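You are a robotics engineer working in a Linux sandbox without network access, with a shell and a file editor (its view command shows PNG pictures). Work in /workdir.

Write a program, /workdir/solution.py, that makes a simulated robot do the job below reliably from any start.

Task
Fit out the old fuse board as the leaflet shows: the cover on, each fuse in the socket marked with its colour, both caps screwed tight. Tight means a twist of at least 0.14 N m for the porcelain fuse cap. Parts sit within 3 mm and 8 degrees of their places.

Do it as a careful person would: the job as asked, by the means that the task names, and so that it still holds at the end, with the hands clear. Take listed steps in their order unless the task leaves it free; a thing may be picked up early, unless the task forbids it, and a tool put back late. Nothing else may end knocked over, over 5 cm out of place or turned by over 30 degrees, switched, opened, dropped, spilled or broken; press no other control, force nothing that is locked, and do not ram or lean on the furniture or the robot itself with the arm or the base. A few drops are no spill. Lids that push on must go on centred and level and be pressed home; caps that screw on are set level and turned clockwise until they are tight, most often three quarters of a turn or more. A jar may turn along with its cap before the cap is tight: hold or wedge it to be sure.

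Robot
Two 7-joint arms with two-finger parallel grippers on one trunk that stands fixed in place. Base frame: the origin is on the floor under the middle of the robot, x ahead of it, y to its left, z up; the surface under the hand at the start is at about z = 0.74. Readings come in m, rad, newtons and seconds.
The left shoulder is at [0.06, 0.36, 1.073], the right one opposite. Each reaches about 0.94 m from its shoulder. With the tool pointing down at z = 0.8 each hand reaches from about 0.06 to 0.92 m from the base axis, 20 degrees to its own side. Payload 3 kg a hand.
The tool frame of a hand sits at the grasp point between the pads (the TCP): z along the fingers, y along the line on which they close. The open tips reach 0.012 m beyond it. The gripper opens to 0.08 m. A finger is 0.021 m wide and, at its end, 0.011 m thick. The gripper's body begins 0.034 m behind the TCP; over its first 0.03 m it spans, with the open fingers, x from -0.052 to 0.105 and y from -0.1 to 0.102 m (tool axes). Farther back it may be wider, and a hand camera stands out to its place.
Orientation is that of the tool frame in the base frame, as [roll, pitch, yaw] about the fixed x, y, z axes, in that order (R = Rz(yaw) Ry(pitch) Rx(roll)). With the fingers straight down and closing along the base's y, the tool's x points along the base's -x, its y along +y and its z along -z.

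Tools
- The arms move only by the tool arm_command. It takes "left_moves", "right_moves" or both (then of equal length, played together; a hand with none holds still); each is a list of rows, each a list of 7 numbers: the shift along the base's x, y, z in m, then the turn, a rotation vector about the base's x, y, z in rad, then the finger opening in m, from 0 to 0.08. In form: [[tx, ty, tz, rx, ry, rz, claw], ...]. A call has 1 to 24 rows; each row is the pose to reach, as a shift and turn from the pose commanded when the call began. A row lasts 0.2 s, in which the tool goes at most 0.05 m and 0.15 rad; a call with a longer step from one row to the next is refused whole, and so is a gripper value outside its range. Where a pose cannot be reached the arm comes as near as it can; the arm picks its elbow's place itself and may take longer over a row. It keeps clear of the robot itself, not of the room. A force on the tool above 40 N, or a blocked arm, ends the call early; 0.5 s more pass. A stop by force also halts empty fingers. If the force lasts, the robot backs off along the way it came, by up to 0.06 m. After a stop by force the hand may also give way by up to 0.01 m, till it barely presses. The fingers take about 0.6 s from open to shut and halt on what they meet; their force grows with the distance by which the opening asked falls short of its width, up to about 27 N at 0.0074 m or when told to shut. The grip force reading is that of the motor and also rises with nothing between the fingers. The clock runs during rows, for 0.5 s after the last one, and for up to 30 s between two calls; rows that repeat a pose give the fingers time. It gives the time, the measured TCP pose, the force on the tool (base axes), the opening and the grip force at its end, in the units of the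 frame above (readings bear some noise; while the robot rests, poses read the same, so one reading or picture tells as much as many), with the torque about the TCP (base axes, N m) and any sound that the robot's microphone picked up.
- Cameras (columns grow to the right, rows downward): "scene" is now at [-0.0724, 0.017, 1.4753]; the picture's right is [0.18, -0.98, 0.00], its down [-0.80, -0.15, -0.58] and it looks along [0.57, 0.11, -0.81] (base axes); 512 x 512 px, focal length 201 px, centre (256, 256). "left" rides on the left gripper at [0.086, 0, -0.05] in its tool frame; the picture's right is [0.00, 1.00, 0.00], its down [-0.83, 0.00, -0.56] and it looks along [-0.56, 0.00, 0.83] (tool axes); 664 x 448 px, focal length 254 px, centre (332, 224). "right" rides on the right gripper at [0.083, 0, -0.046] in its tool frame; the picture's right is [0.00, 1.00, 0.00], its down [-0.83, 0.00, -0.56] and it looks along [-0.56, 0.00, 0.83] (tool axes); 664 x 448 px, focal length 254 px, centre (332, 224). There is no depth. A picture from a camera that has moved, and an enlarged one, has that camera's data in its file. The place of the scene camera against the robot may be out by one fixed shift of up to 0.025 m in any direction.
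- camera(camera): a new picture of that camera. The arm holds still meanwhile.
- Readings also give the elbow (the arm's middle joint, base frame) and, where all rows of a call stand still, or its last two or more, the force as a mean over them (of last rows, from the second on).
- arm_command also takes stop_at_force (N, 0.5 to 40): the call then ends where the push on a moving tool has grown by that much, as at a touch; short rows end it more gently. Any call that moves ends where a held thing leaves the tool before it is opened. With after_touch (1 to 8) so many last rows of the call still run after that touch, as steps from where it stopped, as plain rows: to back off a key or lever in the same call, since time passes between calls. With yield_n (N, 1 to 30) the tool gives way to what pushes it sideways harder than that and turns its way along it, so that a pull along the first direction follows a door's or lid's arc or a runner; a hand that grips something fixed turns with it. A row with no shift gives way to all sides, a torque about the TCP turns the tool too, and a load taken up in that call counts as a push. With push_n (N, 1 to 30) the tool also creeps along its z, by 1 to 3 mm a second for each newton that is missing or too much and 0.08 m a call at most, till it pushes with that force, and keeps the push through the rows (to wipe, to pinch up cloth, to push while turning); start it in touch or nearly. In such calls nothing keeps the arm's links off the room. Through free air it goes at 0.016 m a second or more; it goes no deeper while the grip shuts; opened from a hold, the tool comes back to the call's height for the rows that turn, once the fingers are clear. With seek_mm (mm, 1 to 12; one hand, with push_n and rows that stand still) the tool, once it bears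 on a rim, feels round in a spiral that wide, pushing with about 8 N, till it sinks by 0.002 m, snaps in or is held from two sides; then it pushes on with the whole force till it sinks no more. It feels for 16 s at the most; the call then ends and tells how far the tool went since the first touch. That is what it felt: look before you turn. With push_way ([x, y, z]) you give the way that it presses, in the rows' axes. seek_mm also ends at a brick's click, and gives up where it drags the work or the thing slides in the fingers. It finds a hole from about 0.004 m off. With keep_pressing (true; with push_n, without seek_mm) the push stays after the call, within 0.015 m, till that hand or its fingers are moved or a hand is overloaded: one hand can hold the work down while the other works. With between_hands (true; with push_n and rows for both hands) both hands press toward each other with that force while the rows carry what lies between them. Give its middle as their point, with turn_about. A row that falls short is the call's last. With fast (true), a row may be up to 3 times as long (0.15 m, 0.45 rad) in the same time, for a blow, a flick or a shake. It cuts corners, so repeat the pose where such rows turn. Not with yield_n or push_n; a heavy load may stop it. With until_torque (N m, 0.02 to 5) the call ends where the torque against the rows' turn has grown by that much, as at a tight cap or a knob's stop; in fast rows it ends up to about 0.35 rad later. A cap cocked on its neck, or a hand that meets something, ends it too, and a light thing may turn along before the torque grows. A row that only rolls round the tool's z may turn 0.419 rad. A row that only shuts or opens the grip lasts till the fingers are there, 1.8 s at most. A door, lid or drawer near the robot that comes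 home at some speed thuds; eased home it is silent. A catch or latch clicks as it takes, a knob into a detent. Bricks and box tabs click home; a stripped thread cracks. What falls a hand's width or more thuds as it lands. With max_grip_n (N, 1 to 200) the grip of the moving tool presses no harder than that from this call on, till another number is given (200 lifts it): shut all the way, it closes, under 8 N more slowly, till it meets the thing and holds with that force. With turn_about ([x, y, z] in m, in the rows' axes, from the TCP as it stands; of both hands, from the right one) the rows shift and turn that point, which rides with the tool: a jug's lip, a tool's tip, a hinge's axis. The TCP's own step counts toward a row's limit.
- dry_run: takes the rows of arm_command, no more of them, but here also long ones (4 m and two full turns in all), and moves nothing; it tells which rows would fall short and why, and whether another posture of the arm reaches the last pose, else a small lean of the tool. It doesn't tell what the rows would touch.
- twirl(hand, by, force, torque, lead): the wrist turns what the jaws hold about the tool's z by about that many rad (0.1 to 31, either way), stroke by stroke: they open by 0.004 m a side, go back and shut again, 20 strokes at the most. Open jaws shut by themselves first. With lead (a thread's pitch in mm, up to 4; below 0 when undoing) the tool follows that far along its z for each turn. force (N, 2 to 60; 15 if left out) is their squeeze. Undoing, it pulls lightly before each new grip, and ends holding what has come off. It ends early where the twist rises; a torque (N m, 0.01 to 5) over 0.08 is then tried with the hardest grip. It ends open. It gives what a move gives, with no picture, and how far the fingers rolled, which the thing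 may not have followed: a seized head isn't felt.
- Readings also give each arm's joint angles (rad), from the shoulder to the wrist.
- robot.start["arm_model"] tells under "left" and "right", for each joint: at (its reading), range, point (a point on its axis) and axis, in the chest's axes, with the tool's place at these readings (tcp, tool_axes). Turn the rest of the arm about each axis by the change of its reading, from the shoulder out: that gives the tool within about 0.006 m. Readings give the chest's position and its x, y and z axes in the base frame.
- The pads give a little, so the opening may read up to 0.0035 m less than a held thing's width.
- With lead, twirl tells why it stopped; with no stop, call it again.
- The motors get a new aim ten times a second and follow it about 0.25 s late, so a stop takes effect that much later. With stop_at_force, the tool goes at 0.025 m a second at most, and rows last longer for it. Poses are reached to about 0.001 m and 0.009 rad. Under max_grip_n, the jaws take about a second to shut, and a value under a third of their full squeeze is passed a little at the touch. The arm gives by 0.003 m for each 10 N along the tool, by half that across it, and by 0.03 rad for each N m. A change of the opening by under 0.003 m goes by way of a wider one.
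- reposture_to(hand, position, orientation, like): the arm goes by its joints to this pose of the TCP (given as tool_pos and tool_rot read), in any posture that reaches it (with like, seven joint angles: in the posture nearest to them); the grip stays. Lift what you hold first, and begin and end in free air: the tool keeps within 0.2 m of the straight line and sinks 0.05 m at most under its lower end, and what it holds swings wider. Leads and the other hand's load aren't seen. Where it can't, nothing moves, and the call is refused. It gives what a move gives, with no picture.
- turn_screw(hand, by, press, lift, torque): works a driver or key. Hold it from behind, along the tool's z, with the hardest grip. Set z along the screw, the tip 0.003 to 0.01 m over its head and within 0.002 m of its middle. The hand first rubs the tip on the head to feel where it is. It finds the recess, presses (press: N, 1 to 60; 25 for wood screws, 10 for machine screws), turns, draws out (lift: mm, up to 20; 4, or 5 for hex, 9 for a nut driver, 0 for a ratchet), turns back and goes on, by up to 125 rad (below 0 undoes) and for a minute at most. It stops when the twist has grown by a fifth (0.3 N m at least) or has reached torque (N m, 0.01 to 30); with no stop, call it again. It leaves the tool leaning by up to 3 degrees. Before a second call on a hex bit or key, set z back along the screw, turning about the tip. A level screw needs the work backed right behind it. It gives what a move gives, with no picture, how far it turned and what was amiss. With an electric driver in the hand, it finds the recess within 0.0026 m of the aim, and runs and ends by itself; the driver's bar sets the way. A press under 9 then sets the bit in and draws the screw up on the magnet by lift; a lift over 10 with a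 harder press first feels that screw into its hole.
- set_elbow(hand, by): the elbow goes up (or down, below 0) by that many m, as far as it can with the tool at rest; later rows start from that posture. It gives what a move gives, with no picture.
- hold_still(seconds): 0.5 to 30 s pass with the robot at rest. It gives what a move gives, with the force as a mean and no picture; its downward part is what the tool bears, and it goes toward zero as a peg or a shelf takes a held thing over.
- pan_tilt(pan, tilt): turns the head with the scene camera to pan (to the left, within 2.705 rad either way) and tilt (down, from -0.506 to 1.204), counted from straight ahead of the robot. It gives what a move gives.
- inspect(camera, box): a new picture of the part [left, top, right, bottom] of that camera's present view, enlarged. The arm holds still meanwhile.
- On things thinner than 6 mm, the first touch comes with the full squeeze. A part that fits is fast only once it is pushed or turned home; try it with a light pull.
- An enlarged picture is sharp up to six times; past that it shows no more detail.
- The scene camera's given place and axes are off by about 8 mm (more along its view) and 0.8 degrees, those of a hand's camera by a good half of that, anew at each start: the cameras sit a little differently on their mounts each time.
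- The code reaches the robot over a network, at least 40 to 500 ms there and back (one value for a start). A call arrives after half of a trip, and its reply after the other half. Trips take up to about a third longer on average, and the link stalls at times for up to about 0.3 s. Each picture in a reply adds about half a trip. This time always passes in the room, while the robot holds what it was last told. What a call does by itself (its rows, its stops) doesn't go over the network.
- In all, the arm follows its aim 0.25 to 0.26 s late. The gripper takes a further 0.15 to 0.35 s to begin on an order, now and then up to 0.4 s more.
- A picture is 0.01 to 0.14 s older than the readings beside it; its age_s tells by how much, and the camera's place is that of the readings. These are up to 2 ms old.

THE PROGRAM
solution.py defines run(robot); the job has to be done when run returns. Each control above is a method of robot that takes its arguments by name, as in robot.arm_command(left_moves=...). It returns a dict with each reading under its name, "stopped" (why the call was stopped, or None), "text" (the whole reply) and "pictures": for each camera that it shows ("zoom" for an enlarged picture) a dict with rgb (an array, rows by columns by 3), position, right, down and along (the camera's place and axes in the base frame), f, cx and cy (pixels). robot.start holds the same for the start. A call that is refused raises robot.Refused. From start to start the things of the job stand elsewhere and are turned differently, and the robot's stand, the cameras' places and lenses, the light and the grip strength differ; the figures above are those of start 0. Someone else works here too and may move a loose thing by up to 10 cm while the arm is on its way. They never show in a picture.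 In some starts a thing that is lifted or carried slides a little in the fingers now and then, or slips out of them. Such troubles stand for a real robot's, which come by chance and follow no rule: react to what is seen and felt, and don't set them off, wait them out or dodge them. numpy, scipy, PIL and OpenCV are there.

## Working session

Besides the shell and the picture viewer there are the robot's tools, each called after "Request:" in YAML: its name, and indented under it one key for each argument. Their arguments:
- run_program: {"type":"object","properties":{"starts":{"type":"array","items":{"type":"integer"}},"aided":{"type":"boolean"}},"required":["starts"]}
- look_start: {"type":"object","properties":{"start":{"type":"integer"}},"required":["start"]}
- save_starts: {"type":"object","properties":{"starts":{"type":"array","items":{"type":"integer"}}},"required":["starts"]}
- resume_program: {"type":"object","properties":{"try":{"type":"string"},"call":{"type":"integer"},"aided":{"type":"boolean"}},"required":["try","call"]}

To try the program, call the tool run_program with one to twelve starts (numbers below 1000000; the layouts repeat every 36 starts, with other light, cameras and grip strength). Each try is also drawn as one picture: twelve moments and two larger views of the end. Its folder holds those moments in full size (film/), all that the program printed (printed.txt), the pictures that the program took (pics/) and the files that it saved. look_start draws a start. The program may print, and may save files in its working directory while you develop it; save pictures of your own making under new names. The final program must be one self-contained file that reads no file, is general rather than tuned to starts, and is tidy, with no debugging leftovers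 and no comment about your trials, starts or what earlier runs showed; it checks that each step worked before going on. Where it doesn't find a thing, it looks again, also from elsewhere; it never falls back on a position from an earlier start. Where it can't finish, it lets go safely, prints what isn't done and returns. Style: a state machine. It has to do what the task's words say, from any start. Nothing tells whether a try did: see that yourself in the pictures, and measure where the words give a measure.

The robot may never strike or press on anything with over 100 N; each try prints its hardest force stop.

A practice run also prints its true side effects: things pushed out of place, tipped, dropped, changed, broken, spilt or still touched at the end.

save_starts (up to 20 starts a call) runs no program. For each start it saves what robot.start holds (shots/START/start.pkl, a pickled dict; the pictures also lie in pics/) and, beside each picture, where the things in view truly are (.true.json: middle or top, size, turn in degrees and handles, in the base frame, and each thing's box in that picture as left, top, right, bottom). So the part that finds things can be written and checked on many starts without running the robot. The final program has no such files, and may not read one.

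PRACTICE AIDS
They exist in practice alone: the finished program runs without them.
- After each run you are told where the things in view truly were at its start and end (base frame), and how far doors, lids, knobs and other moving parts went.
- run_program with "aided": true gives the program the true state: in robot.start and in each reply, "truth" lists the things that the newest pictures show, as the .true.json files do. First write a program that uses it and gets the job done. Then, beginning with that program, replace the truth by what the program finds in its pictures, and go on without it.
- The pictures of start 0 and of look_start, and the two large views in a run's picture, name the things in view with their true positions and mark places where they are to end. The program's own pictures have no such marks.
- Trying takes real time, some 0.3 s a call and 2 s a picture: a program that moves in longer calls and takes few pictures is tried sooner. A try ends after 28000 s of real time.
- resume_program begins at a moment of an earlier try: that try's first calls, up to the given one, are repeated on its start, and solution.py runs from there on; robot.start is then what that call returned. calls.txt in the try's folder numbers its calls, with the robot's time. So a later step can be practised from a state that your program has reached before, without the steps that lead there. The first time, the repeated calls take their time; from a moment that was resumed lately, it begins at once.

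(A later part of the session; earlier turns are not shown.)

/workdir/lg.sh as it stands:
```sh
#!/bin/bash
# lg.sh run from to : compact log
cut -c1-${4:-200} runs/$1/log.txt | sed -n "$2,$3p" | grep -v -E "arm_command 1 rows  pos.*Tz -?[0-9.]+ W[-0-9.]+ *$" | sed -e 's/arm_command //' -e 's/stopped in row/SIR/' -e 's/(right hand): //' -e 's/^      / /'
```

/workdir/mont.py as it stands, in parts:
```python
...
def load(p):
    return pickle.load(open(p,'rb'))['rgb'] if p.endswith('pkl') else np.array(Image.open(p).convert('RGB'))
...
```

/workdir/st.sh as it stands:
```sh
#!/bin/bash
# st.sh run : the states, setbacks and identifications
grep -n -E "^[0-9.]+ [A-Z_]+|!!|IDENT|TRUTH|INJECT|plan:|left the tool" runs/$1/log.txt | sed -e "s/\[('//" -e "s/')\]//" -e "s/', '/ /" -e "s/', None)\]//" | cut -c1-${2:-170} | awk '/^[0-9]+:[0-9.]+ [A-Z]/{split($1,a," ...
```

```bash
cd /workdir && for s in 26 10 34 18; do echo "=== $s"; ./st.sh 043_start$s 190 | head -70; done
```

```text
=== 26
1:FIND_BOARD 3:SURVEY 24:CHOOSE 25:PREPARE 
   plan: cost 0.74 right pick [ 0.073  0.654  0.759  0.     0.    -0.     1.165] gripcost 0.00 spot None
27:APPROACH 33:GRASP 
   INJECT drop in grasp 0 of 2
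44:CARRY 54:INSERT 65:CHECK 75:NEXT_STEP 76:CHOOSE 77:PREPARE 
   plan: cost 0.42 right pick [ 0.924  0.48   0.776  0.    -0.     0.    -1.186] gripcost 0.00 spot None
80:APPROACH 86:GRASP 95:CARRY 
   INJECT drop in carry 1 of 7
   !! Setback('the arm did not get to its pose')
100:RECOVER 104:SEARCH 
   IDENTIFY v19 at [0.502 0.048 0.752] -> score 0.84 support 177 middle [0.504 0.044 0.751] z-axis [-0.338  0.941  0.008] tilt 90
   TRUTH [0.505, 0.042, 0.751] yaw -160.0 tilt 90 [0.738, 0.764]
129:PREPARE 130:PREPARE 131:DRAG 
   INJECT drag [-0.012  0.033  0.   ]
   INJECT drag [-0.02   0.056  0.   ]
141:SEARCH 
   IDENTIFY v25 at [0.502 0.057 0.752] -> score 0.84 support 176 middle [0.503 0.052 0.75 ] z-axis [-0.331  0.943  0.013] tilt 89
   TRUTH [0.504, 0.049, 0.751] yaw -160.0 tilt 90 [0.738, 0.763]
164:PREPARE 165:PREPARE 166:DRAG 
   INJECT drag [-0.012  0.033  0.   ]
   INJECT drag [-0.02   0.057  0.   ]
   !! Setback('there is no way to take the green fuse where it is')
170:RECOVER 173:SEARCH 
   IDENTIFY v31 at [0.499 0.054 0.752] -> score 0.88 support 192 middle [0.503 0.052 0.75 ] z-axis [-0.337  0.942 -0.001] tilt 90
   TRUTH [0.504, 0.049, 0.751] yaw -160.0 tilt 90 [0.738, 0.763]
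195:PREPARE 196:DRAG 
   INJECT drag [-0.012  0.033 -0.   ]
   INJECT drag [-0.02   0.056 -0.   ]
   !! Setback('there is no way to take the green fuse where it is')
200:RECOVER 203:SEARCH 
   IDENTIFY v37 at [0.499 0.054 0.752] -> score 0.87 support 186 middle [0.503 0.052 0.75 ] z-axis [-0.339  0.941 -0.002] tilt 90
   TRUTH [0.504, 0.049, 0.751] yaw -160.0 tilt 90 [0.738, 0.763]
227:PREPARE 228:DRAG 
   INJECT drag [-0.012  0.033 -0.   ]
   INJECT drag [-0.02   0.056 -0.   ]
   !! Setback('there is no way to take the green fuse where it is')
232:GIVE_UP 233:FINISH 

=== 10
1:FIND_BOARD 3:SURVEY 24:CHOOSE 25:PREPARE 
   plan: cost 0.75 right pick [-0.667  0.303  0.759  0.    -0.     0.     0.965] gripcost 0.00 spot None
27:APPROACH 35:GRASP 
   INJECT drop in grasp 0 of 2
46:CARRY 
   !! Setback('the cover is not in the fingers')
48:RECOVER 52:SEARCH 
   IDENTIFY v13 at [ 0.304 -0.567  0.752] -> score 0.78 support 377 middle [ 0.308 -0.554  0.757] z-axis [ 0.004 -0.006  1.   ] tilt 0
   TRUTH [0.308, -0.554, 0.758] yaw -117.0 tilt 0 [0.74, 0.776]
81:PREPARE 
   plan: cost 1.05 right pick [-0.663  0.315  0.758  0.006  0.004 -0.    -2.165] gripcost 0.00 spot None
83:APPROACH 
   !! Setback('the cover is not where it was seen')
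90:RECOVER 94:SEARCH 
   IDENTIFY v20 at [ 0.352 -0.465  0.772] -> score 0.71 support 279 middle [ 0.353 -0.464  0.757] z-axis [ 0.004 -0.     1.   ] tilt 0
   TRUTH [0.352, -0.464, 0.758] yaw -117.0 tilt 0 [0.74, 0.776]
123:PREPARE 
   plan: cost 1.37 right pick [-0.341  0.311  0.758  0.     0.004 -0.    -2.489] gripcost 0.00 spot None
125:APPROACH 133:GRASP 142:CARRY 152:INSERT 163:CHECK 173:NEXT_STEP 174:CHOOSE 175:PREPARE 
   plan: cost 0.41 right pick [-0.122  0.278  0.776  0.    -0.     0.    -0.14 ] gripcost 0.00 spot None
178:APPROACH 184:GRASP 193:CARRY 
   INJECT drop in carry 4 of 6
   !! Setback('the arm did not get to its pose')
198:RECOVER 202:SEARCH 
   IDENTIFY v34 at [ 0.46  -0.606  0.802] -> score 0.95 support 173 middle [ 0.461 -0.607  0.803] z-axis [-0.008 -0.308  0.951] tilt 18
   TRUTH [0.461, -0.606, 0.801] yaw 58.0 tilt 19 [0.772, 0.829]
231:CHECK 
   !! Setback('the green fuse is not in its place')
242:RECOVER 245:SEARCH 
   IDENTIFY v42 at [ 0.46  -0.606  0.802] -> score 0.90 support 155 middle [ 0.461 -0.607  0.803] z-axis [-0.007 -0.31   0.951] tilt 18
   TRUTH [0.461, -0.606, 0.801] yaw 58.0 tilt 19 [0.772, 0.829]
275:CHECK 
   !! Setback('the green fuse is not in its place')
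286:RECOVER 289:SEARCH 
   IDENTIFY v50 at [ 0.46  -0.606  0.802] -> score 0.99 support 187 middle [ 0.461 -0.607  0.803] z-axis [-0.013 -0.308  0.951] tilt 18
   TRUTH [0.461, -0.606, 0.801] yaw 58.0 tilt 19 [0.772, 0.829]
319:CHECK 
   !! Setback('the green fuse is not in its place')
330:RECOVER 333:SEARCH 
   IDENTIFY v58 at [ 0.46  -0.606  0.802] -> score 0.84 support 132 middle [ 0.461 -0.607  0.803] z-axis [-0.007 -0.32   0.947] tilt 19
   TRUTH [0.461, -0.606, 0.801] yaw 58.0 tilt 19 [0.772, 0.829]
363:CHECK 
   !! Setback('the green fuse is not in its place')
374:RECOVER 377:SEARCH 
   IDENTIFY v66 at [ 0.46  -0.606  0.802] -> score 0.96 support 179 middle [ 0.461 -0.607  0.803] z-axis [-0.012 -0.307  0.952] tilt 18
   TRUTH [0.461, -0.606, 0.801] yaw 58.0 tilt 19 [0.772, 0.829]
407:CHECK 
   !! Setback('the green fuse is not in its place')
418:RECOVER 421:SEARCH 
   IDENTIFY v74 at [ 0.46  -0.606  0.802] -> score 0.97 support 180 middle [ 0.461 -0.607  0.803] z-axis [-0.015 -0.312  0.95 ] tilt 18
   TRUTH [0.461, -0.606, 0.801] yaw 58.0 tilt 19 [0.772, 0.829]
451:CHECK 
   !! Setback('the green fuse is not in its place')
462:RECOVER 465:SEARCH 
   IDENTIFY v82 at [ 0.46  -0.606  0.802] -> score 0.97 support 182 middle [ 0.461 -0.607  0.803] z-axis [-0.014 -0.302  0.953] tilt 18
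   TRUTH [0.461, -0.606, 0.801] yaw 58.0 tilt 19 [0.772, 0.829]
495:CHECK 
   !! Setback('the green fuse is not in its place')
506:RECOVER 509:SEARCH 
   IDENTIFY v90 at [ 0.46  -0.606  0.802] -> score 0.99 support 185 middle [ 0.461 -0.607  0.803] z-axis [-0.017 -0.307  0.952] tilt 18
   TRUTH [0.461, -0.606, 0.801] yaw 58.0 tilt 19 [0.772, 0.829]
539:CHECK 
   !! Setback('the green fuse is not in its place')
550:RECOVER 553:SEARCH 
   IDENTIFY v98 at [ 0.46  -0.606  0.802] -> score 0.97 support 184 middle [ 0.461 -0.607  0.803] z-axis [-0.011 -0.301  0.954] tilt 18
   TRUTH [0.461, -0.606, 0.801] yaw 58.0 tilt 19 [0.772, 0.829]
583:CHECK 
   !! Setback('the green fuse is not in its place')
594:RECOVER 597:SEARCH 
   IDENTIFY v106 at [ 0.46  -0.606  0.802] -> score 0.96 support 179 middle [ 0.461 -0.607  0.803] z-axis [-0.013 -0.311  0.95 ] tilt 18
=== 34
1:FIND_BOARD 4:SURVEY 25:CHOOSE 26:PREPARE 
   plan: cost 0.58 right pick [ 0.097  0.762  0.759  0.    -0.     0.     0.077] gripcost 0.00 spot None
28:APPROACH 34:GRASP 
   INJECT drop in grasp 0 of 2
45:CARRY 55:INSERT 66:CHECK 76:NEXT_STEP 77:CHOOSE 78:PREPARE 
   plan: cost 0.41 right pick [ 0.631  0.614  0.776  0.     0.    -0.     1.725] gripcost 0.00 spot None
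81:APPROACH 87:GRASP 96:CARRY 
   INJECT drop in carry 12 of 15
   !! Setback('the arm did not get to its pose')
101:RECOVER 105:SEARCH 
   IDENTIFY v19 at [ 0.625 -0.081  0.822] -> score 0.85 support 245 middle [ 0.625 -0.082  0.824] z-axis [ 0.003 -0.007  1.   ] tilt 0
   TRUTH [0.625, -0.082, 0.822] yaw -159.0 tilt 0 [0.797, 0.847]
130:PREPARE 
   plan: cost 0.43 right pick [ 0.457  0.629  0.832  0.007  0.003 -0.    -0.611] gripcost 0.00 spot None
133:APPROACH 138:GRASP 147:CARRY 157:INSERT 165:CHECK 175:NEXT_STEP 176:CHOOSE 177:PREPARE 
   plan: cost 0.51 right pick [ 0.97   0.535  0.776 -0.    -0.     0.    -2.541] gripcost 0.00 spot None
180:APPROACH 189:GRASP 198:CARRY 208:INSERT 217:CHECK 227:SEAT 235:CHECK 245:NEXT_STEP 246:CHOOSE 247:PREPARE 
   plan: cost 1.51 right pick [ 0.241  0.874  0.763  0.155 -0.58   0.     2.377] gripcost 0.90 spot None
249:APPROACH 255:PREPARE 
   plan: cost 2.64 right pick [ 0.242  0.876  0.761 -0.    -0.75   0.     2.114] gripcost 1.12 spot None
257:APPROACH 263:GRASP 
   !! Setback('the fingers did not get down')
267:RECOVER 271:SEARCH 
   IDENTIFY v41 at [ 0.913 -0.15   0.762] -> score 0.95 support 226 middle [ 0.91  -0.151  0.756] z-axis [ 0.009 -0.004  1.   ] tilt 1
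   TRUTH [0.593, -0.225, 0.756] yaw 24.0 tilt 0 [0.74, 0.773]
   TRUTH [0.91, -0.151, 0.756] yaw 16.0 tilt 0 [0.74, 0.773]
296:PREPARE 
   plan: cost 3.31 right pick [ 0.241  0.875  0.763  0.293 -0.683  0.     2.511] gripcost 1.12 spot None
298:APPROACH 305:GRASP 
   INJECT drop in grasp 0 of 2
316:CARRY 
   !! Setback('the cap is not in the fingers')
318:RECOVER 322:SEARCH 
   IDENTIFY v49 at [ 0.913 -0.15   0.762] -> score 0.97 support 232 middle [ 0.911 -0.151  0.756] z-axis [0.006 0.005 1.   ] tilt 0
   TRUTH [0.593, -0.225, 0.756] yaw 24.0 tilt 0 [0.74, 0.773]
   TRUTH [0.91, -0.151, 0.756] yaw 15.0 tilt 0 [0.74, 0.773]
347:PREPARE 348:PREPARE 349:DRAG 
   INJECT drag [0.035 0.    0.   ]
   INJECT drag [0.03  0.017 0.   ]
   INJECT drag [0.018 0.03  0.   ]
   INJECT drag [0.    0.035 0.   ]
   INJECT drag [-0.017  0.03   0.   ]
363:SEARCH 
   IDENTIFY v55 at [ 0.907 -0.12   0.752] -> score 0.87 support 196 middle [ 0.905 -0.121  0.756] z-axis [-0.537  0.843  0.022] tilt 89
   TRUTH [0.593, -0.225, 0.756] yaw 24.0 tilt 0 [0.74, 0.773]
   TRUTH [0.904, -0.121, 0.757] yaw 31.0 tilt 90 [0.736, 0.778]
388:PREPARE 389:DRAG 
   INJECT drag [-0.019  0.03   0.   ]
   INJECT drag [ 0.019 -0.03   0.   ]
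   INJECT drag [-0.032  0.051  0.   ]
   INJECT drag [ 0.032 -0.051  0.   ]
   !! Setback('there is no way to take the cap where it is')
395:RECOVER 398:SEARCH 
   IDENTIFY v61 at [ 0.901 -0.12   0.762] -> score 0.81 support 171 middle [ 0.904 -0.121  0.757] z-axis [-0.541  0.841  0.014] tilt 89
   TRUTH [0.593, -0.225, 0.756] yaw 24.0 tilt 0 [0.74, 0.773]
   TRUTH [0.904, -0.121, 0.757] yaw 31.0 tilt 90 [0.736, 0.778]
421:PREPARE 422:PREPARE 423:DRAG 
   INJECT drag [-0.019  0.029  0.   ]
   INJECT drag [ 0.019 -0.029  0.   ]
   INJECT drag [-0.032  0.05   0.   ]
   INJECT drag [ 0.032 -0.05   0.   ]
   !! Setback('there is no way to take the cap where it is')
429:RECOVER 432:SEARCH 
   IDENTIFY v67 at [ 0.91  -0.12   0.752] -> score 0.76 support 141 middle [ 0.905 -0.121  0.756] z-axis [-0.541  0.841  0.002] tilt 90
   TRUTH [0.593, -0.225, 0.756] yaw 24.0 tilt 0 [0.74, 0.773]
   TRUTH [0.904, -0.121, 0.757] yaw 31.0 tilt 90 [0.736, 0.778]
457:PREPARE 458:DRAG 
   INJECT drag [-0.019  0.029  0.   ]
   INJECT drag [ 0.019 -0.029  0.   ]
   INJECT drag [-0.032  0.05   0.   ]
=== 18
1:FIND_BOARD 5:SURVEY 26:CHOOSE 27:PREPARE 
   plan: cost 3.19 right pick [ 0.204  0.884  0.779  0.148 -0.786  0.     2.338] gripcost 2.00 spot [ 0.82 -0.21  0.74]
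29:APPROACH 35:GRASP 44:CARRY 47:PUT_DOWN 60:SEARCH 
   IDENTIFY v14 at [ 0.829 -0.21   0.752] -> score 0.73 support 290 middle [ 0.821 -0.211  0.758] z-axis [0.004 0.    1.   ] tilt 0
   TRUTH [0.82, -0.211, 0.758] yaw -180.0 tilt 0 [0.74, 0.776]
83:PREPARE 
   plan: cost 0.76 right pick [ 0.193  0.775  0.759 -0.     0.004  0.    -0.976] gripcost 0.00 spot None
85:APPROACH 91:GRASP 100:CARRY 110:INSERT 121:CHECK 131:NEXT_STEP 132:CHOOSE 133:PREPARE 
   plan: cost 0.93 right pick [ 0.423  0.837  0.779  0.15  -0.26   0.     2.457] gripcost 0.45 spot None
136:APPROACH 142:GRASP 151:CARRY 161:INSERT 169:CHECK 179:SEAT 187:CHECK 197:NEXT_STEP 198:CHOOSE 199:PREPARE 
   plan: cost 0.18 right pick [ 0.578  0.548  0.776  0.    -0.     0.    -0.055] gripcost 0.00 spot None
202:APPROACH 208:GRASP 217:CARRY 227:INSERT 235:CHECK 245:NEXT_STEP 246:CHOOSE 247:PREPARE 
   plan: cost 0.60 right pick [ 0.662  0.674  0.759  0.     0.    -0.     1.694] gripcost 0.00 spot None
250:APPROACH 256:GRASP 265:CARRY 
   INJECT drop in carry 11 of 16
   !! Setback('the arm did not get to its pose')
270:RECOVER 273:SEARCH 
   IDENTIFY v42 at [0.553 0.114 0.762] -> score 0.77 support 138 middle [0.55  0.113 0.756] z-axis [ 0.03  -0.017  0.999] tilt 2
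   TRUTH [0.55, 0.113, 0.756] yaw 173.0 tilt 0 [0.74, 0.773]
   TRUTH [0.506, 0.09, 0.761] yaw -9.0 tilt 123 [0.733, 0.79]
297:PREPARE 
   plan: cost 0.58 right pick [ 0.767  0.681  0.758  0.017  0.03  -0.     2.123] gripcost 0.00 spot None
300:APPROACH 307:GRASP 316:CARRY 326:INSERT 334:CHECK 344:TIGHTEN 390:CHECK 400:NEXT_STEP 401:CHOOSE 402:SEARCH 
   IDENTIFY v56 at [ 0.745 -0.093  0.802] -> score 0.57 support 28 middle [ 0.723 -0.08   0.797] z-axis [ 0.012  0.033 -0.999] tilt 178
   TRUTH [0.678, -0.037, 0.809] yaw -134.0 tilt 0 [0.792, 0.825]
   TRUTH [0.506, 0.09, 0.761] yaw -9.0 tilt 123 [0.733, 0.79]
   IDENTIFY v59 at [0.508 0.087 0.762] -> score 0.58 support 50 middle [0.507 0.09  0.762] z-axis [ 0.402 -0.759 -0.511] tilt 121
   TRUTH [0.678, -0.037, 0.809] yaw -134.0 tilt 0 [0.792, 0.825]
   TRUTH [0.506, 0.09, 0.761] yaw -9.0 tilt 123 [0.733, 0.79]
   IDENTIFY v62 at [ 0.723 -0.081  0.809] -> score 0.66 support 12 middle [ 0.727 -0.074  0.793] z-axis [-0.42  -0.564  0.711] tilt 45
   TRUTH [0.678, -0.037, 0.809] yaw -134.0 tilt 0 [0.792, 0.825]
   TRUTH [0.506, 0.09, 0.761] yaw -9.0 tilt 123 [0.733, 0.79]
   IDENTIFY v65 at [0.514 0.03  0.752] -> score 0.00 support 0 middle [ 0.723 -0.081  0.809] z-axis [0. 0. 1.] tilt 0
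   TRUTH [0.678, -0.037, 0.809] yaw -134.0 tilt 0 [0.792, 0.825]
   TRUTH [0.506, 0.09, 0.761] yaw -9.0 tilt 123 [0.733, 0.79]
   IDENTIFY v71 at [ 0.793 -0.093  0.762] -> score 0.06 support -138 middle [ 0.777 -0.1    0.748] z-axis [-0.675 -0.598  0.432] tilt 64
   TRUTH [0.678, -0.037, 0.809] yaw -134.0 tilt 0 [0.792, 0.825]
   TRUTH [0.506, 0.09, 0.761] yaw -9.0 tilt 123 [0.733, 0.79]
   IDENTIFY v74 at [0.523 0.015 0.77 ] -> score 0.00 support 0 middle [ 0.724 -0.081  0.809] z-axis [0. 0. 1.] tilt 0
   TRUTH [0.678, -0.037, 0.809] yaw -134.0 tilt 0 [0.792, 0.825]
   TRUTH [0.506, 0.09, 0.761] yaw -9.0 tilt 123 [0.733, 0.79]
   IDENTIFY v77 at [0.445 0.096 0.762] -> score 0.00 support 0 middle [ 0.724 -0.081  0.809] z-axis [0. 0. 1.] tilt 0
   TRUTH [0.678, -0.037, 0.809] yaw -134.0 tilt 0 [0.792, 0.825]
   TRUTH [0.506, 0.09, 0.761] yaw -9.0 tilt 123 [0.733, 0.79]
   IDENTIFY v83 at [0.661 0.012 0.772] -> score 0.08 support -100 middle [0.671 0.008 0.757] z-axis [-0.459 -0.551  0.697] tilt 46
   TRUTH [0.678, -0.037, 0.809] yaw -134.0 tilt 0 [0.792, 0.825]
   TRUTH [0.506, 0.09, 0.761] yaw -9.0 tilt 123 [0.733, 0.79]
   IDENTIFY v86 at [ 0.778 -0.105  0.772] -> score 0.00 support 0 middle [ 0.765 -0.113  0.746] z-axis [-0.551 -0.656  0.516] tilt 59
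   TRUTH [0.678, -0.037, 0.809] yaw -134.0 tilt 0 [0.792, 0.825]
   TRUTH [0.506, 0.09, 0.761] yaw -9.0 tilt 123 [0.733, 0.79]
   IDENTIFY v89 at [0.727 0.03  0.752] -> score 0.00 support 0 middle [0.713 0.006 0.733] z-axis [-0.574 -0.557 -0.6  ] tilt 127
   TRUTH [0.678, -0.037, 0.809] yaw -134.0 tilt 0 [0.792, 0.825]
   TRUTH [0.506, 0.09, 0.761] yaw -9.0 tilt 123 [0.733, 0.79]
   IDENTIFY v95 at [ 0.589 -0.048  0.762] -> score 0.34 support -11 middle [ 0.729 -0.082  0.806] z-axis [-0.067  0.199  0.978] tilt 12
   TRUTH [0.678, -0.037, 0.809] yaw -134.0 tilt 0 [0.792, 0.825]
   TRUTH [0.506, 0.09, 0.761] yaw -9.0 tilt 123 [0.733, 0.79]
   IDENTIFY v98 at [0.589 0.444 0.77 ] -> score 0.00 support 0 middle [0.578 0.459 0.762] z-axis [-0.384 -0.107  0.917] tilt 23
   TRUTH [0.678, -0.037, 0.809] yaw -134.0 tilt 0 [0.792, 0.825]
   TRUTH [0.506, 0.09, 0.761] yaw -9.0 tilt 123 [0.733, 0.79]
   IDENTIFY v101 at [0.529 0.384 0.77 ] -> score 0.00 support 0 middle [0.518 0.403 0.782] z-axis [-0.394 -0.179  0.901] tilt 26
   TRUTH [0.678, -0.037, 0.809] yaw -134.0 tilt 0 [0.792, 0.825]
   TRUTH [0.506, 0.09, 0.761] yaw -9.0 tilt 123 [0.733, 0.79]
   IDENTIFY v107 at [ 0.718 -0.168  0.762] -> score 0.15 support -97 middle [ 0.729 -0.083  0.808] z-axis [-0.117  0.156  0.981] tilt 11
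   TRUTH [0.678, -0.037, 0.809] yaw -134.0 tilt 0 [0.792, 0.825]
   TRUTH [0.506, 0.09, 0.761] yaw -9.0 tilt 123 [0.733, 0.79]
   IDENTIFY v110 at [ 0.661 -0.303  0.752] -> score 0.00 support 0 middle [ 0.723 -0.081  0.809] z-axis [0. 0. 1.] tilt 0
   TRUTH [0.678, -0.037, 0.809] yaw -134.0 tilt 0 [0.792, 0.825]
   TRUTH [0.506, 0.09, 0.761] yaw -9.0 tilt 123 [0.733, 0.79]
   IDENTIFY v113 at [ 0.529 -0.174  0.752] -> score 0.00 support 0 middle [ 0.514 -0.162  0.739] z-axis [0.541 0.549 0.637] tilt 50
   TRUTH [0.678, -0.037, 0.809] yaw -134.0 tilt 0 [0.792, 0.825]
```

```bash
cd /workdir && ./lg.sh 043_start26 95 146 260; echo; ./lg.sh 043_start34 246 270 260;  ./lg.sh 043_start34 296 363 220
```

```text
104.1 CARRY [('green fuse', 'green')]
   INJECT drop in carry 1 of 7
 106.3 5 rows  pos [0.5129, -0.0076, 0.8596] gap 0.0293 F [-0.4, 1.2, 0.1] Tz -0.01 W0.5  
  !! Setback('the arm did not get to its pose')
107.6 RECOVER [('green fuse', 'green')]
 110.6 4 rows  pos [0.5133, -0.0085, 0.92] gap 0.0399 F [0.9, 0.8, 0.5] Tz -0.01 W0.6  
   loose: [('stand', [0.413, 0.052], 0.96), ('cap', [0.591, 0.087], 0.88), ('red fuse', [0.45, 0.156], 0.83), ('cap', [0.653, -0.217], 0.77), ('cap', [0.945, -0.459], 0.41)]
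110.6 SEARCH [('green fuse', 'green')]
 111.9 3 rows  pos [0.5141, -0.01, 1.0511] gap 0.0399 F [0.8, -0.2, -0.8] Tz -0.02 W0.7  
 115.1 12 rows  pos [0.2819, 0.1032, 1.0494] gap 0.0799 F [-0.7, 1.2, -0.2] Tz 0.00 W0.3  
    v016 whole
 117.9 9 rows  pos [0.3877, -0.1044, 1.0495] gap 0.0799 F [0.4, 0.3, 0.5] Tz 0.00 W0.8  
    v017 whole
 119.3 2 rows  pos [0.3872, -0.1049, 1.121] gap 0.0799 F [0.1, 0.1, 0.1] Tz 0.02 W0.8  
 121.6 reposture_to 0 rows  pos [0.3869, -0.1048, 1.12] gap 0.0799 F [-0.2, -0.3, 0.3] Tz -0.03 W-0.0 J[0.6, -0.4, 0.0, 2.4, 0.0, 1.2, -0.0]  
 124.2 9 rows  pos [0.5614, -0.2609, 1.0495] gap 0.0799 F [-0.1, 0.1, 0.0] Tz -0.02 W0.5  
    v018 whole
 130.9 2 rows  pos [0.5667, -0.1852, 1.0504] gap 0.0799 F [-0.4, 0.7, 0.6] Tz 0.00 W0.4  
    v019 zoom
 133.6 8 rows  pos [0.3219, -0.1165, 1.0502] gap 0.0799 F [0.8, 1.0, 0.0] Tz 0.03 W-0.1  
    v020 zoom
 136.6 9 rows  pos [0.362, 0.1018, 1.0492] gap 0.0799 F [0.1, 0.0, 0.1] Tz 0.02 W-0.5  
    v021 zoom
 fit[<genexpr>] green fuse score 0.21 at [0.5648, -0.029, 0.7666] moved [-2.8  2.6 -2.4] tilt 8.3
 fit[<genexpr>] green fuse score 0.14 at [0.5692, -0.0318, 0.7722] moved [ 1.6 -0.2 -0.8] tilt 2.6
 fit[<genexpr>] green fuse score 0.10 at [0.5672, -0.0327, 0.7759] moved [-0.3 -1.2 -1.1] tilt 1.9
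 fit[<genexpr>] green fuse score 0.11 at [0.5709, -0.0335, 0.7773] moved [ 3.4 -1.9 -3.7] tilt 8.6
 fit[<genexpr>] green fuse score 0.12 at [0.5687, -0.0319, 0.7858] moved [ 1.1 -0.4  0.8] tilt 2.9
   IDENTIFY v19 at [0.502 0.048 0.752] -> score 0.84 support 177 middle [0.504 0.044 0.751] z-axis [-0.338  0.941  0.008] tilt 90
 TRUTH [0.505, 0.042, 0.751] yaw -160.0 tilt 90 [0.738, 0.764]
   loose: [('cap', [0.653, -0.216], 1.0), ('stand', [0.414, 0.053], 0.98), ('cap', [0.593, 0.087], 0.94), ('red fuse', [0.452, 0.159], 0.91), ('cap', [0.948, 0.006], 0.47), ('cap', [0.935, -0.463], 0.45)]
   cpu 10.9
136.6 PREPARE [('green fuse', 'green')]
136.6 PREPARE [('green fuse', 'green')]
136.6 DRAG [('green fuse', 'green')]
   INJECT drag [-0.012  0.033  0.   ]
   INJECT drag [-0.02   0.056  0.   ]
 154.9 16 rows  pos [0.5018, 0.0497, 0.834] gap 0.0000 F [0.4, 0.1, -0.2] Tz -0.01 W-0.5  
 157.7 2 rows {'stop_at_force': 4} pos [0.5013, 0.0491, 0.7813] gap 0.0000 F [0.2, -0.3, -0.1] Tz 0.02 W-0.4  
 159.2 4 rows {'stop_at_force': 4} pos [0.5014, 0.0501, 0.7764] gap 0.0000 F [0.1, -0.6, 0.6] Tz 0.01 W-0.4  
 160.8 4 rows {'stop_at_force': 4} pos [0.5023, 0.0503, 0.773] gap 0.0000 F [-1.1, -0.3, 3.5] Tz -0.02 W-0.4 SIR 4 the force on the tool changed by as much as was asked; the  
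 162.6 16 rows {'push_n': 4, 'push_way': [0, 0, -1]} pos [0.4999, 0.0604, 0.7732] gap 0.0000 F [0.1, -0.3, 0.2] Tz -0.03 W-0.4 SIR 6 the force on the tool passed its limit at 40 N (the reading 
 164.5 6 rows  pos [0.4996, 0.0604, 0.8334] gap 0.0000 F [-0.1, 0.0, -0.6] Tz 0.04 W-0.5  
   cpu 4.5
164.5 SEARCH [('green fuse', 'green')]
 166.2 5 rows  pos [0.4992, 0.0598, 1.0501] gap 0.0000 F [-0.2, 0.4, 0.0] Tz -0.01 W-0.6  
 169.9 15 rows  pos [0.3393, 0.1421, 1.0489] gap 0.0800 F [0.2, -0.7, -0.1] Tz 0.02 W-0.6  
    v022 whole
 172.8 9 rows  pos [0.3174, -0.0783, 1.05] gap 0.0800 F [0.3, -0.1, -0.3] Tz 0.00 W-0.2  
    v023 whole

277.5 CHOOSE [('cap', 'green')]
277.5 PREPARE [('cap', 'green')]
   plan: cost 1.51 right pick [ 0.241  0.874  0.763  0.155 -0.58   0.     2.377] gripcost 0.90 spot None
277.5 APPROACH [('cap', 'green')]
 281.4 6 rows  pos [0.876, -0.1587, 0.8112] gap 0.0481 F [0.6, -0.7, -0.1] Tz -0.01 W-0.3  
    v036 whole
 fit[refit] cap score 1.00 at [0.9102, -0.1504, 0.738] moved [ 0.9  0.9 -2. ] tilt 0.0
 fit[refit] cap score 1.00 at [0.9102, -0.1504, 0.7381] moved [-0.1 -0.1 -1.9] tilt 0.0
   loose: [('cap', [0.594, -0.225], 0.94), ('stand', [0.448, 0.018], 0.9), ('cap', [0.978, -0.497], 0.61), ('cap', [0.441, 0.047], 0.5), ('cover', [1.163, -0.619], 0.44), ('cap', [0.91, -0.15], 1.0)]
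281.4 PREPARE [('cap', 'green')]
   plan: cost 2.64 right pick [ 0.242  0.876  0.761 -0.    -0.75   0.     2.114] gripcost 1.12 spot None
281.4 APPROACH [('cap', 'green')]
 284.8 3 rows  pos [0.8694, -0.1513, 0.8064] gap 0.0481 F [-0.4, 0.3, -1.1] Tz 0.03 W0.0  
    v037 whole
 fit[refit] cap score 0.96 at [0.9106, -0.1506, 0.7373] moved [ 0.4 -0.2 -0.7] tilt 0.0
 fit[refit] cap score 1.00 at [0.9105, -0.1507, 0.7378] moved [ 0.1 -0.  -2.2] tilt 0.0
   loose: [('cap', [0.594, -0.225], 0.94), ('stand', [0.448, 0.018], 0.9), ('cap', [0.978, -0.497], 0.61), ('cap', [0.441, 0.047], 0.5), ('cover', [1.163, -0.619], 0.44), ('cap', [0.91, -0.151], 1.0)]
284.8 GRASP [('cap', 'green')]
 290.1 2 rows {'stop_at_force': 4} pos [0.9123, -0.157, 0.78] gap 0.0481 F [0.1, -0.4, 0.2] Tz -0.01 W-0.0 SIR 2 the arm was blocked (forearm on something outside); the com 
  !! Setback('the fingers did not get down')
290.1 RECOVER [('cap', 'green')]
 292.6 4 rows  pos [0.8714, -0.155, 0.823] gap 0.0481 F [0.2, -0.6, 0.2] Tz 0.01 W0.0  
   loose: [('cap', [0.594, -0.225], 0.94), ('stand', [0.448, 0.018], 0.9), ('cap', [0.978, -0.497], 0.61), ('cap', [0.441, 0.047], 0.5), ('cover', [1.163, -0.619], 0.44), ('cap', [0.91, -0.151], 1.0)]
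318.0 PREPARE [('cap', 'green')]
   plan: cost 3.31 right pick [ 0.241  0.875  0.763  0.293 -0.683  0.     2.511] gripcost 1.12 spot None
318.0 APPROACH [('cap', 'green')]
 330.0 24 rows  pos [0.8302, -0.1069, 0.8869] gap 0.0479 F [-0.1, -0.1, -0.7] Tz 0.00 W-0.1  
 333.0 11 rows  pos [0.8717, -0.1673, 0.8058] gap 0.0479 F [0.0, 0.4, 0.4] Tz 0.00 W-0.3  
    v044 whole
 fit[refit] cap score 0.98 at [0.9102, -0.1509, 0.7386] moved [ 0.1  0.1 -1.3] tilt 0.5
 fit[refit] cap score 0.96 at [0.9104, -0.1509, 0.7384] moved [ 0.   0.1 -1.6] tilt 0.0
   loose: [('stand', [0.45, 0.018], 0.91), ('cap', [0.594, -0.225], 0.75), ('cap', [0.999, -0.517], 0.68), ('cap', [0.441, 0.047], 0.5), ('cover', [1.163, -0.619], 0.44), ('cap', [0.91, -0.151], 0.98)]
333.0 GRASP [('cap', 'green')]
 338.3 2 rows {'stop_at_force': 4} pos [0.908, -0.1508, 0.7645] gap 0.0479 F [-0.2, 0.2, 0.2] Tz 0.01 W-0.3  
    v045 zoom
 fit[refit] cap score 0.48 at [0.9102, -0.151, 0.7392] moved [-0.  -0.2  0.6] tilt 0.5
 339.9 3 rows {'stop_at_force': 4} pos [0.9098, -0.1512, 0.7627] gap 0.0479 F [-0.4, 0.1, 0.3] Tz -0.03 W-0.3  
 342.8 1 rows {'stop_at_force': 8} pos [0.9098, -0.1503, 0.7725] gap 0.0330 F [0.5, 0.0, -0.3] Tz 0.00 W-0.3  
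   INJECT drop in grasp 0 of 2
 344.9 5 rows  pos [0.9093, -0.1499, 0.8208] gap 0.0418 F [0.7, 0.2, 0.5] Tz -0.01 W-0.3  
346.9 CARRY [('cap', 'green')]
  !! Setback('the cap is not in the fingers')
346.9 RECOVER [('cap', 'green')]
 349.9 4 rows  pos [0.8742, -0.1672, 0.8658] gap 0.0400 F [0.6, 0.2, 0.1] Tz -0.02 W-0.4  
   loose: [('stand', [0.45, 0.018], 0.91), ('cap', [0.594, -0.225], 0.75), ('cap', [0.999, -0.517], 0.68), ('cap', [0.441, 0.047], 0.5), ('cover', [1.163, -0.619], 0.44)]
349.9 SEARCH [('cap', 'green')]
 351.6 5 rows  pos [0.8694, -0.1662, 1.0496] gap 0.0400 F [-0.4, -0.2, 0.4] Tz -0.02 W-0.5  
 357.2 24 rows  pos [0.7658, -0.0273, 1.0506] gap 0.0802 F [0.6, -0.8, -0.1] Tz -0.04 W-0.1  
 360.1 11 rows  pos [0.7072, 0.0213, 1.0487] gap 0.0802 F [0.5, -0.5, -0.9] Tz 0.04 W0.0  
    v046 whole
 363.5 8 rows  pos [0.6595, -0.2079, 1.0468] gap 0.0802 F [-0.6, 0.0, -0.2] Tz 0.02 W-0.0  
    v047 whole
 366.5 9 rows  pos [0.822, -0.3976, 1.0534] gap 0.0802 F [0.7, 0.0, -0.4] Tz -0.02 W-0.1  
    v048 whole
    v049 zoom
 375.1 9 rows  pos [0.6865, -0.2055, 1.051] gap 0.0802 F [1.0, -0.9, 0.4] Tz -0.01 W0.0  
    v050 zoom
 377.9 9 rows  pos [0.726, 0.0083, 1.0509] gap 0.0802 F [0.6, 0.0, -0.5] Tz -0.01 W0.1  
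    v051 zoom
 fit[<genexpr>] cap score 0.00 at [0.6387, -0.1012, 0.7925] moved [0. 0. 0.] tilt 0.0
 fit[<genexpr>] cap score 0.00 at [0.6387, -0.1012, 0.7965] moved [0. 0. 0.] tilt 0.0
 fit[<genexpr>] cap score 0.00 at [0.6387, -0.1012, 0.8005] moved [0. 0. 0.] tilt 0.0
 fit[<genexpr>] cap score 0.00 at [0.6387, -0.1012, 0.8045] moved [0. 0. 0.] tilt 0.0
 fit[<genexpr>] cap score 0.00 at [0.6387, -0.1012, 0.8085] moved [0. 0. 0.] tilt 0.0
   IDENTIFY v49 at [ 0.913 -0.15   0.762] -> score 0.97 support 232 middle [ 0.911 -0.151  0.756] z-axis [0.006 0.005 1.   ] tilt 0
 TRUTH [0.593, -0.225, 0.756] yaw 24.0 tilt 0 [0.74, 0.773]
 TRUTH [0.91, -0.151, 0.756] yaw 15.0 tilt 0 [0.74, 0.773]
   loose: [('cap', [0.91, -0.151], 0.94), ('stand', [0.449, 0.018], 0.93), ('cap', [0.594, -0.225], 0.78), ('cap', [0.999, -0.517], 0.68), ('cap', [0.441, 0.047], 0.5), ('cover', [1.147, -0.614], 0.49)]
   cpu 7.9
377.9 PREPARE [('cap', 'green')]
377.9 PREPARE [('cap', 'green')]
377.9 DRAG [('cap', 'green')]
   INJECT drag [0.035 0.    0.   ]
   INJECT drag [0.03  0.017 0.   ]
   INJECT drag [0.018 0.03  0.   ]
   INJECT drag [0.    0.035 0.   ]
   INJECT drag [-0.017  0.03   0.   ]
 393.1 24 rows  pos [0.8646, -0.1025, 0.9005] gap 0.0000 F [-0.1, -1.2, 0.6] Tz 0.02 W-0.2  
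 395.5 8 rows  pos [0.9078, -0.1463, 0.8483] gap 0.0000 F [-0.9, 0.2, -0.2] Tz -0.05 W-0.2  
 398.3 2 rows {'stop_at_force': 4} pos [0.9092, -0.146, 0.7966] gap 0.0000 F [-0.5, -0.2, -0.9] Tz 0.02 W-0.2  
 399.8 4 rows {'stop_at_force': 4} pos [0.9071, -0.1456, 0.7916] gap 0.0000 F [-1.1, 0.5, 0.1] Tz -0.02 W-0.2  
 401.8 4 rows {'stop_at_force': 4} pos [0.9076, -0.1457, 0.7889] gap 0.0000 F [0.2, -1.0, 0.4] Tz 0.00 W-0.2 SIR 4 the force on the tool changed by as much as was asked; the  
 405.6 16 rows {'push_n': 4, 'push_way': [0, 0, -1]} pos [0.8904, -0.1163, 0.7863] gap 0.0000 F [-0.4, 0.3, 2.1] Tz -0.01 W-0.2  
 407.8 7 rows  pos [0.8896, -0.1163, 0.8451] gap 0.0000 F [-0.4, 0.4, -0.2] Tz 0.00 W-0.2  
   cpu 4.2
407.8 SEARCH [('cap', 'green')]
```

```bash
cd /workdir && cat ov.py; python3 ov.py o.png 2 043_start26:19 043_start26:25 043_start18:59 043_start18:60
```

```text
# overlay: python3 ov.py out.png  run:vNNN:kind:x,y,z[,yaw] ...
import sys
from tl import *
def one(spec):
    parts=spec.split(':'); v=vload(f'runs/{parts[0]}/v{int(parts[1]):03d}.pkl')
    if len(parts)==2: return np.uint8(v.rgb)
    c=[float(x) for x in parts[3].split(',')]
    th=S.Thing(parts[2].replace('_',' '),S.frame(c[:3],(0,0,np.radians(c[3]) if len(c)>3 else 0)))
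    im=overlay(v,[th],1); im[v.masked>0]=im[v.masked>0]*0.7
    return im
if __name__=='__main__': mont([one(s) for s in sys.argv[3:]],int(sys.argv[2]),sys.argv[1])
```

View /workdir/o.png

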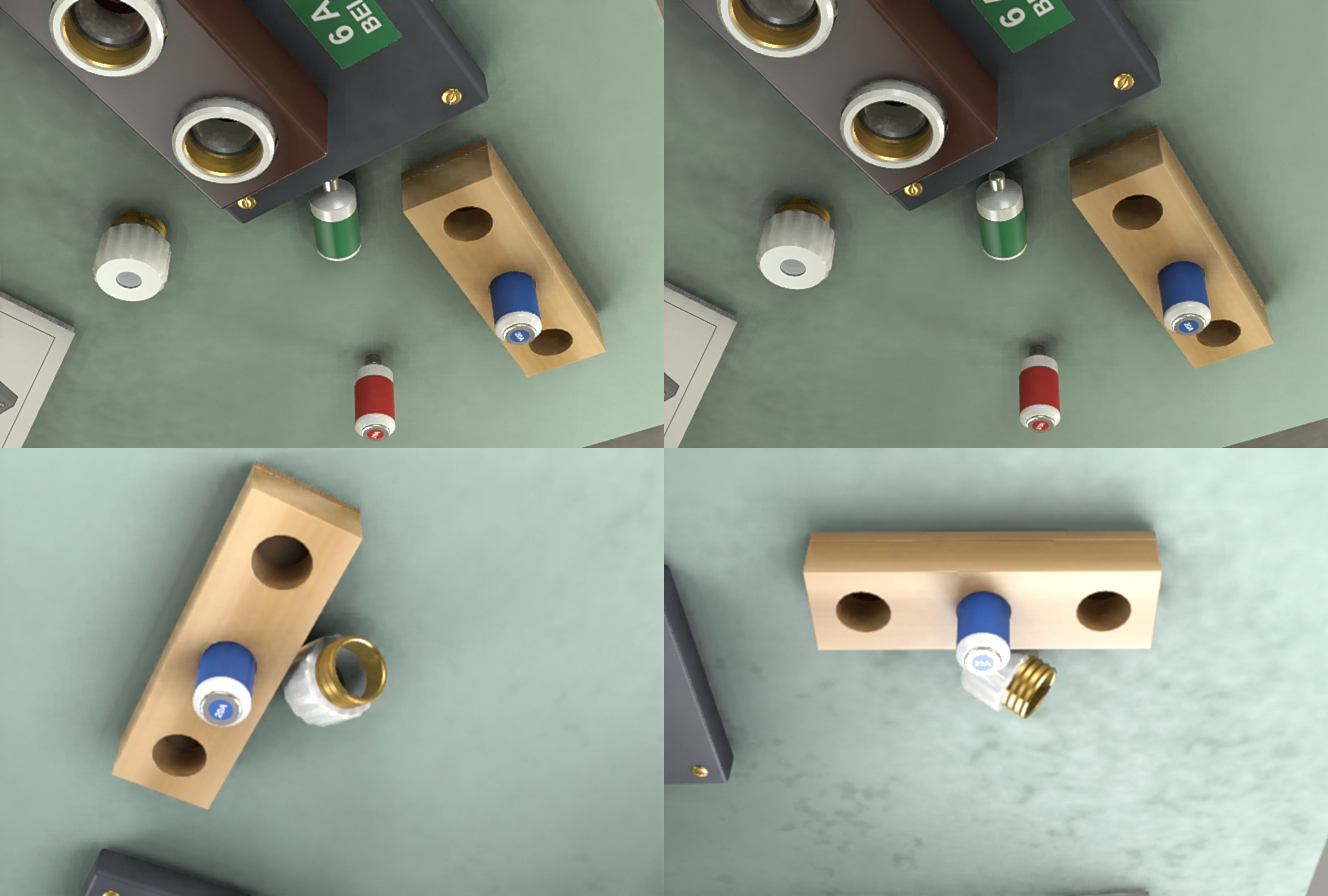

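```bash
cd /workdir && n=0; for d in runs/0[1-4]*; do [ -f $d/log.txt ] || continue; if ! grep -q INJECT $d/log.txt && ! grep -q "TRUTH" $d/log.txt; then n=$((n+1)); k=$(grep -c -E "left the tool|not in the fingers" $d/log.txt); [ $k -gt 0 ] && { echo "$d $k"; grep -n -B1 -A0 -E "left the tool" $d/log.txt | cut -c1-210; grep -n -E "IDENT|not in the fingers" $d/log.txt | head -4 | cut -c1-170; }; fi; done; echo total $n; grep -l "left the tool" runs/0[34]*/log.txt | wc -l
```

```text
runs/018_start17 6
54:  !! Setback('the cover is not in the fingers')
84:  !! Setback('the cover is not in the fingers')
114:  !! Setback('the cover is not in the fingers')
146:  !! Setback('the cover is not in the fingers')
runs/022_start10 2
53-      46.0 arm_command 1 rows  pos [0.2842, -0.6462, 0.7659] gap 0.0535 F [-0.1, -0.2, -0.3] Tz 0.03  
54:      48.0 arm_command 2 rows  pos [0.2837, -0.647, 0.8271] gap 0.0000 F [-0.7, 0.1, 0.3] Tz -0.02 stopped in row 2 (right hand): the held thing left the tool; the commanded pose is now the 
56:  !! Setback('the cover is not in the fingers')
runs/029_start38 2
50-      54.5 arm_command 1 rows  pos [0.3547, -0.6819, 0.7599] gap 0.0535 F [1.1, -0.5, -0.1] Tz 0.02  
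51:      56.5 arm_command 2 rows  pos [0.3529, -0.682, 0.8197] gap 0.0002 F [0.3, -0.5, -0.1] Tz 0.02 stopped in row 2 (right hand): the held thing left the tool; the commanded pose is now the 
53:  !! Setback('the cover is not in the fingers')
runs/029_start40 1
392:  !! Setback('the cap is not in the fingers')
runs/029_start70 1
42-40.3 CARRY [('cover', None)]
43:      43.0 arm_command 6 rows  pos [0.6624, -0.083, 0.8515] gap 0.0000 F [0.6, 0.6, -1.0] Tz 0.02 stopped in row 6 (right hand): the held thing left the tool; the commanded pose is now the 
total 46
0
```

```bash
cd /workdir && ls runs/043_start34 runs/043_start34/film | head -40 | tr '\n' ' '; python3 -c "
import pickle,numpy as np
np.set_printoptions(precision=3,suppress=True)
st=pickle.load(open('shots/0/start.pkl','rb'))
for s in ('right','left'):
    m=st['arm_model'][s]
    for k in m: print(s,k,np.array(m[k]))
"
```

```text
runs/043_start34: calls.txt film film.png id019.pkl id041.pkl id049.pkl id055.pkl id061.pkl id067.pkl log.txt pics printed.txt solution.py tr019.pkl tr041.pkl tr049.pkl tr055.pkl tr061.pkl tr067.pkl v000.pkl v001.pkl v002.pkl v003.pkl v004.pkl v005.pkl v006.pkl v007.pkl v008.pkl v009.pkl v010.pkl v011.pkl v012.pkl v013.pkl v014.pkl v015.pkl v016.pkl v017.pkl v018.pkl v019.pkl right at [ 0.274 -0.044  0.084  2.184  0.004  1.001  0.356]
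right range [[-2.862  2.862]
 [-1.728  1.728]
 [-2.862  2.862]
 [ 0.105  3.037]
 [-2.862  2.862]
 [-0.576  3.124]
 [-3.648  2.077]]
right point [[ 0.06  -0.36   0.   ]
 [ 0.06  -0.36   0.   ]
 [ 0.047 -0.364  0.316]
 [ 0.124 -0.335  0.319]
 [ 0.469 -0.206  0.182]
 [ 0.469 -0.206  0.182]
 [ 0.551 -0.176  0.075]]
right axis [[ 0.     0.     1.   ]
 [-0.271  0.963  0.   ]
 [-0.042 -0.012  0.999]
 [-0.351  0.936 -0.004]
 [ 0.789  0.293 -0.539]
 [-0.349  0.937 -0.   ]
 [ 0.     0.    -1.   ]]
right slides [False False False False False False False]
right tcp [ 0.551 -0.176 -0.025]
right tool_axes [[-1.  0. -0.]
 [ 0.  1.  0.]
 [ 0.  0. -1.]]
left at [ 0.108 -0.144  0.088  2.443  0.017  0.842  0.184]
left range [[-2.862  2.862]
 [-1.728  1.728]
 [-2.862  2.862]
 [ 0.105  3.037]
 [-2.862  2.862]
 [-0.576  3.124]
 [-3.648  2.077]]
left point [[0.06  0.36  0.   ]
 [0.06  0.36  0.   ]
 [0.015 0.365 0.313]
 [0.095 0.349 0.325]
 [0.43  0.285 0.13 ]
 [0.43  0.285 0.13 ]
 [0.517 0.269 0.023]]
left axis [[ 0.     0.    -1.   ]
 [ 0.108  0.994  0.   ]
 [ 0.143 -0.015 -0.99 ]
 [ 0.194  0.981  0.013]
 [-0.733  0.136  0.666]
 [ 0.183  0.983  0.   ]
 [ 0.     0.     1.   ]]
left slides [False False False False False False False]
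left tcp [ 0.517  0.269 -0.077]
left tool_axes [[-1.  0.  0.]
 [ 0.  1.  0.]
 [ 0.  0. -1.]]
```

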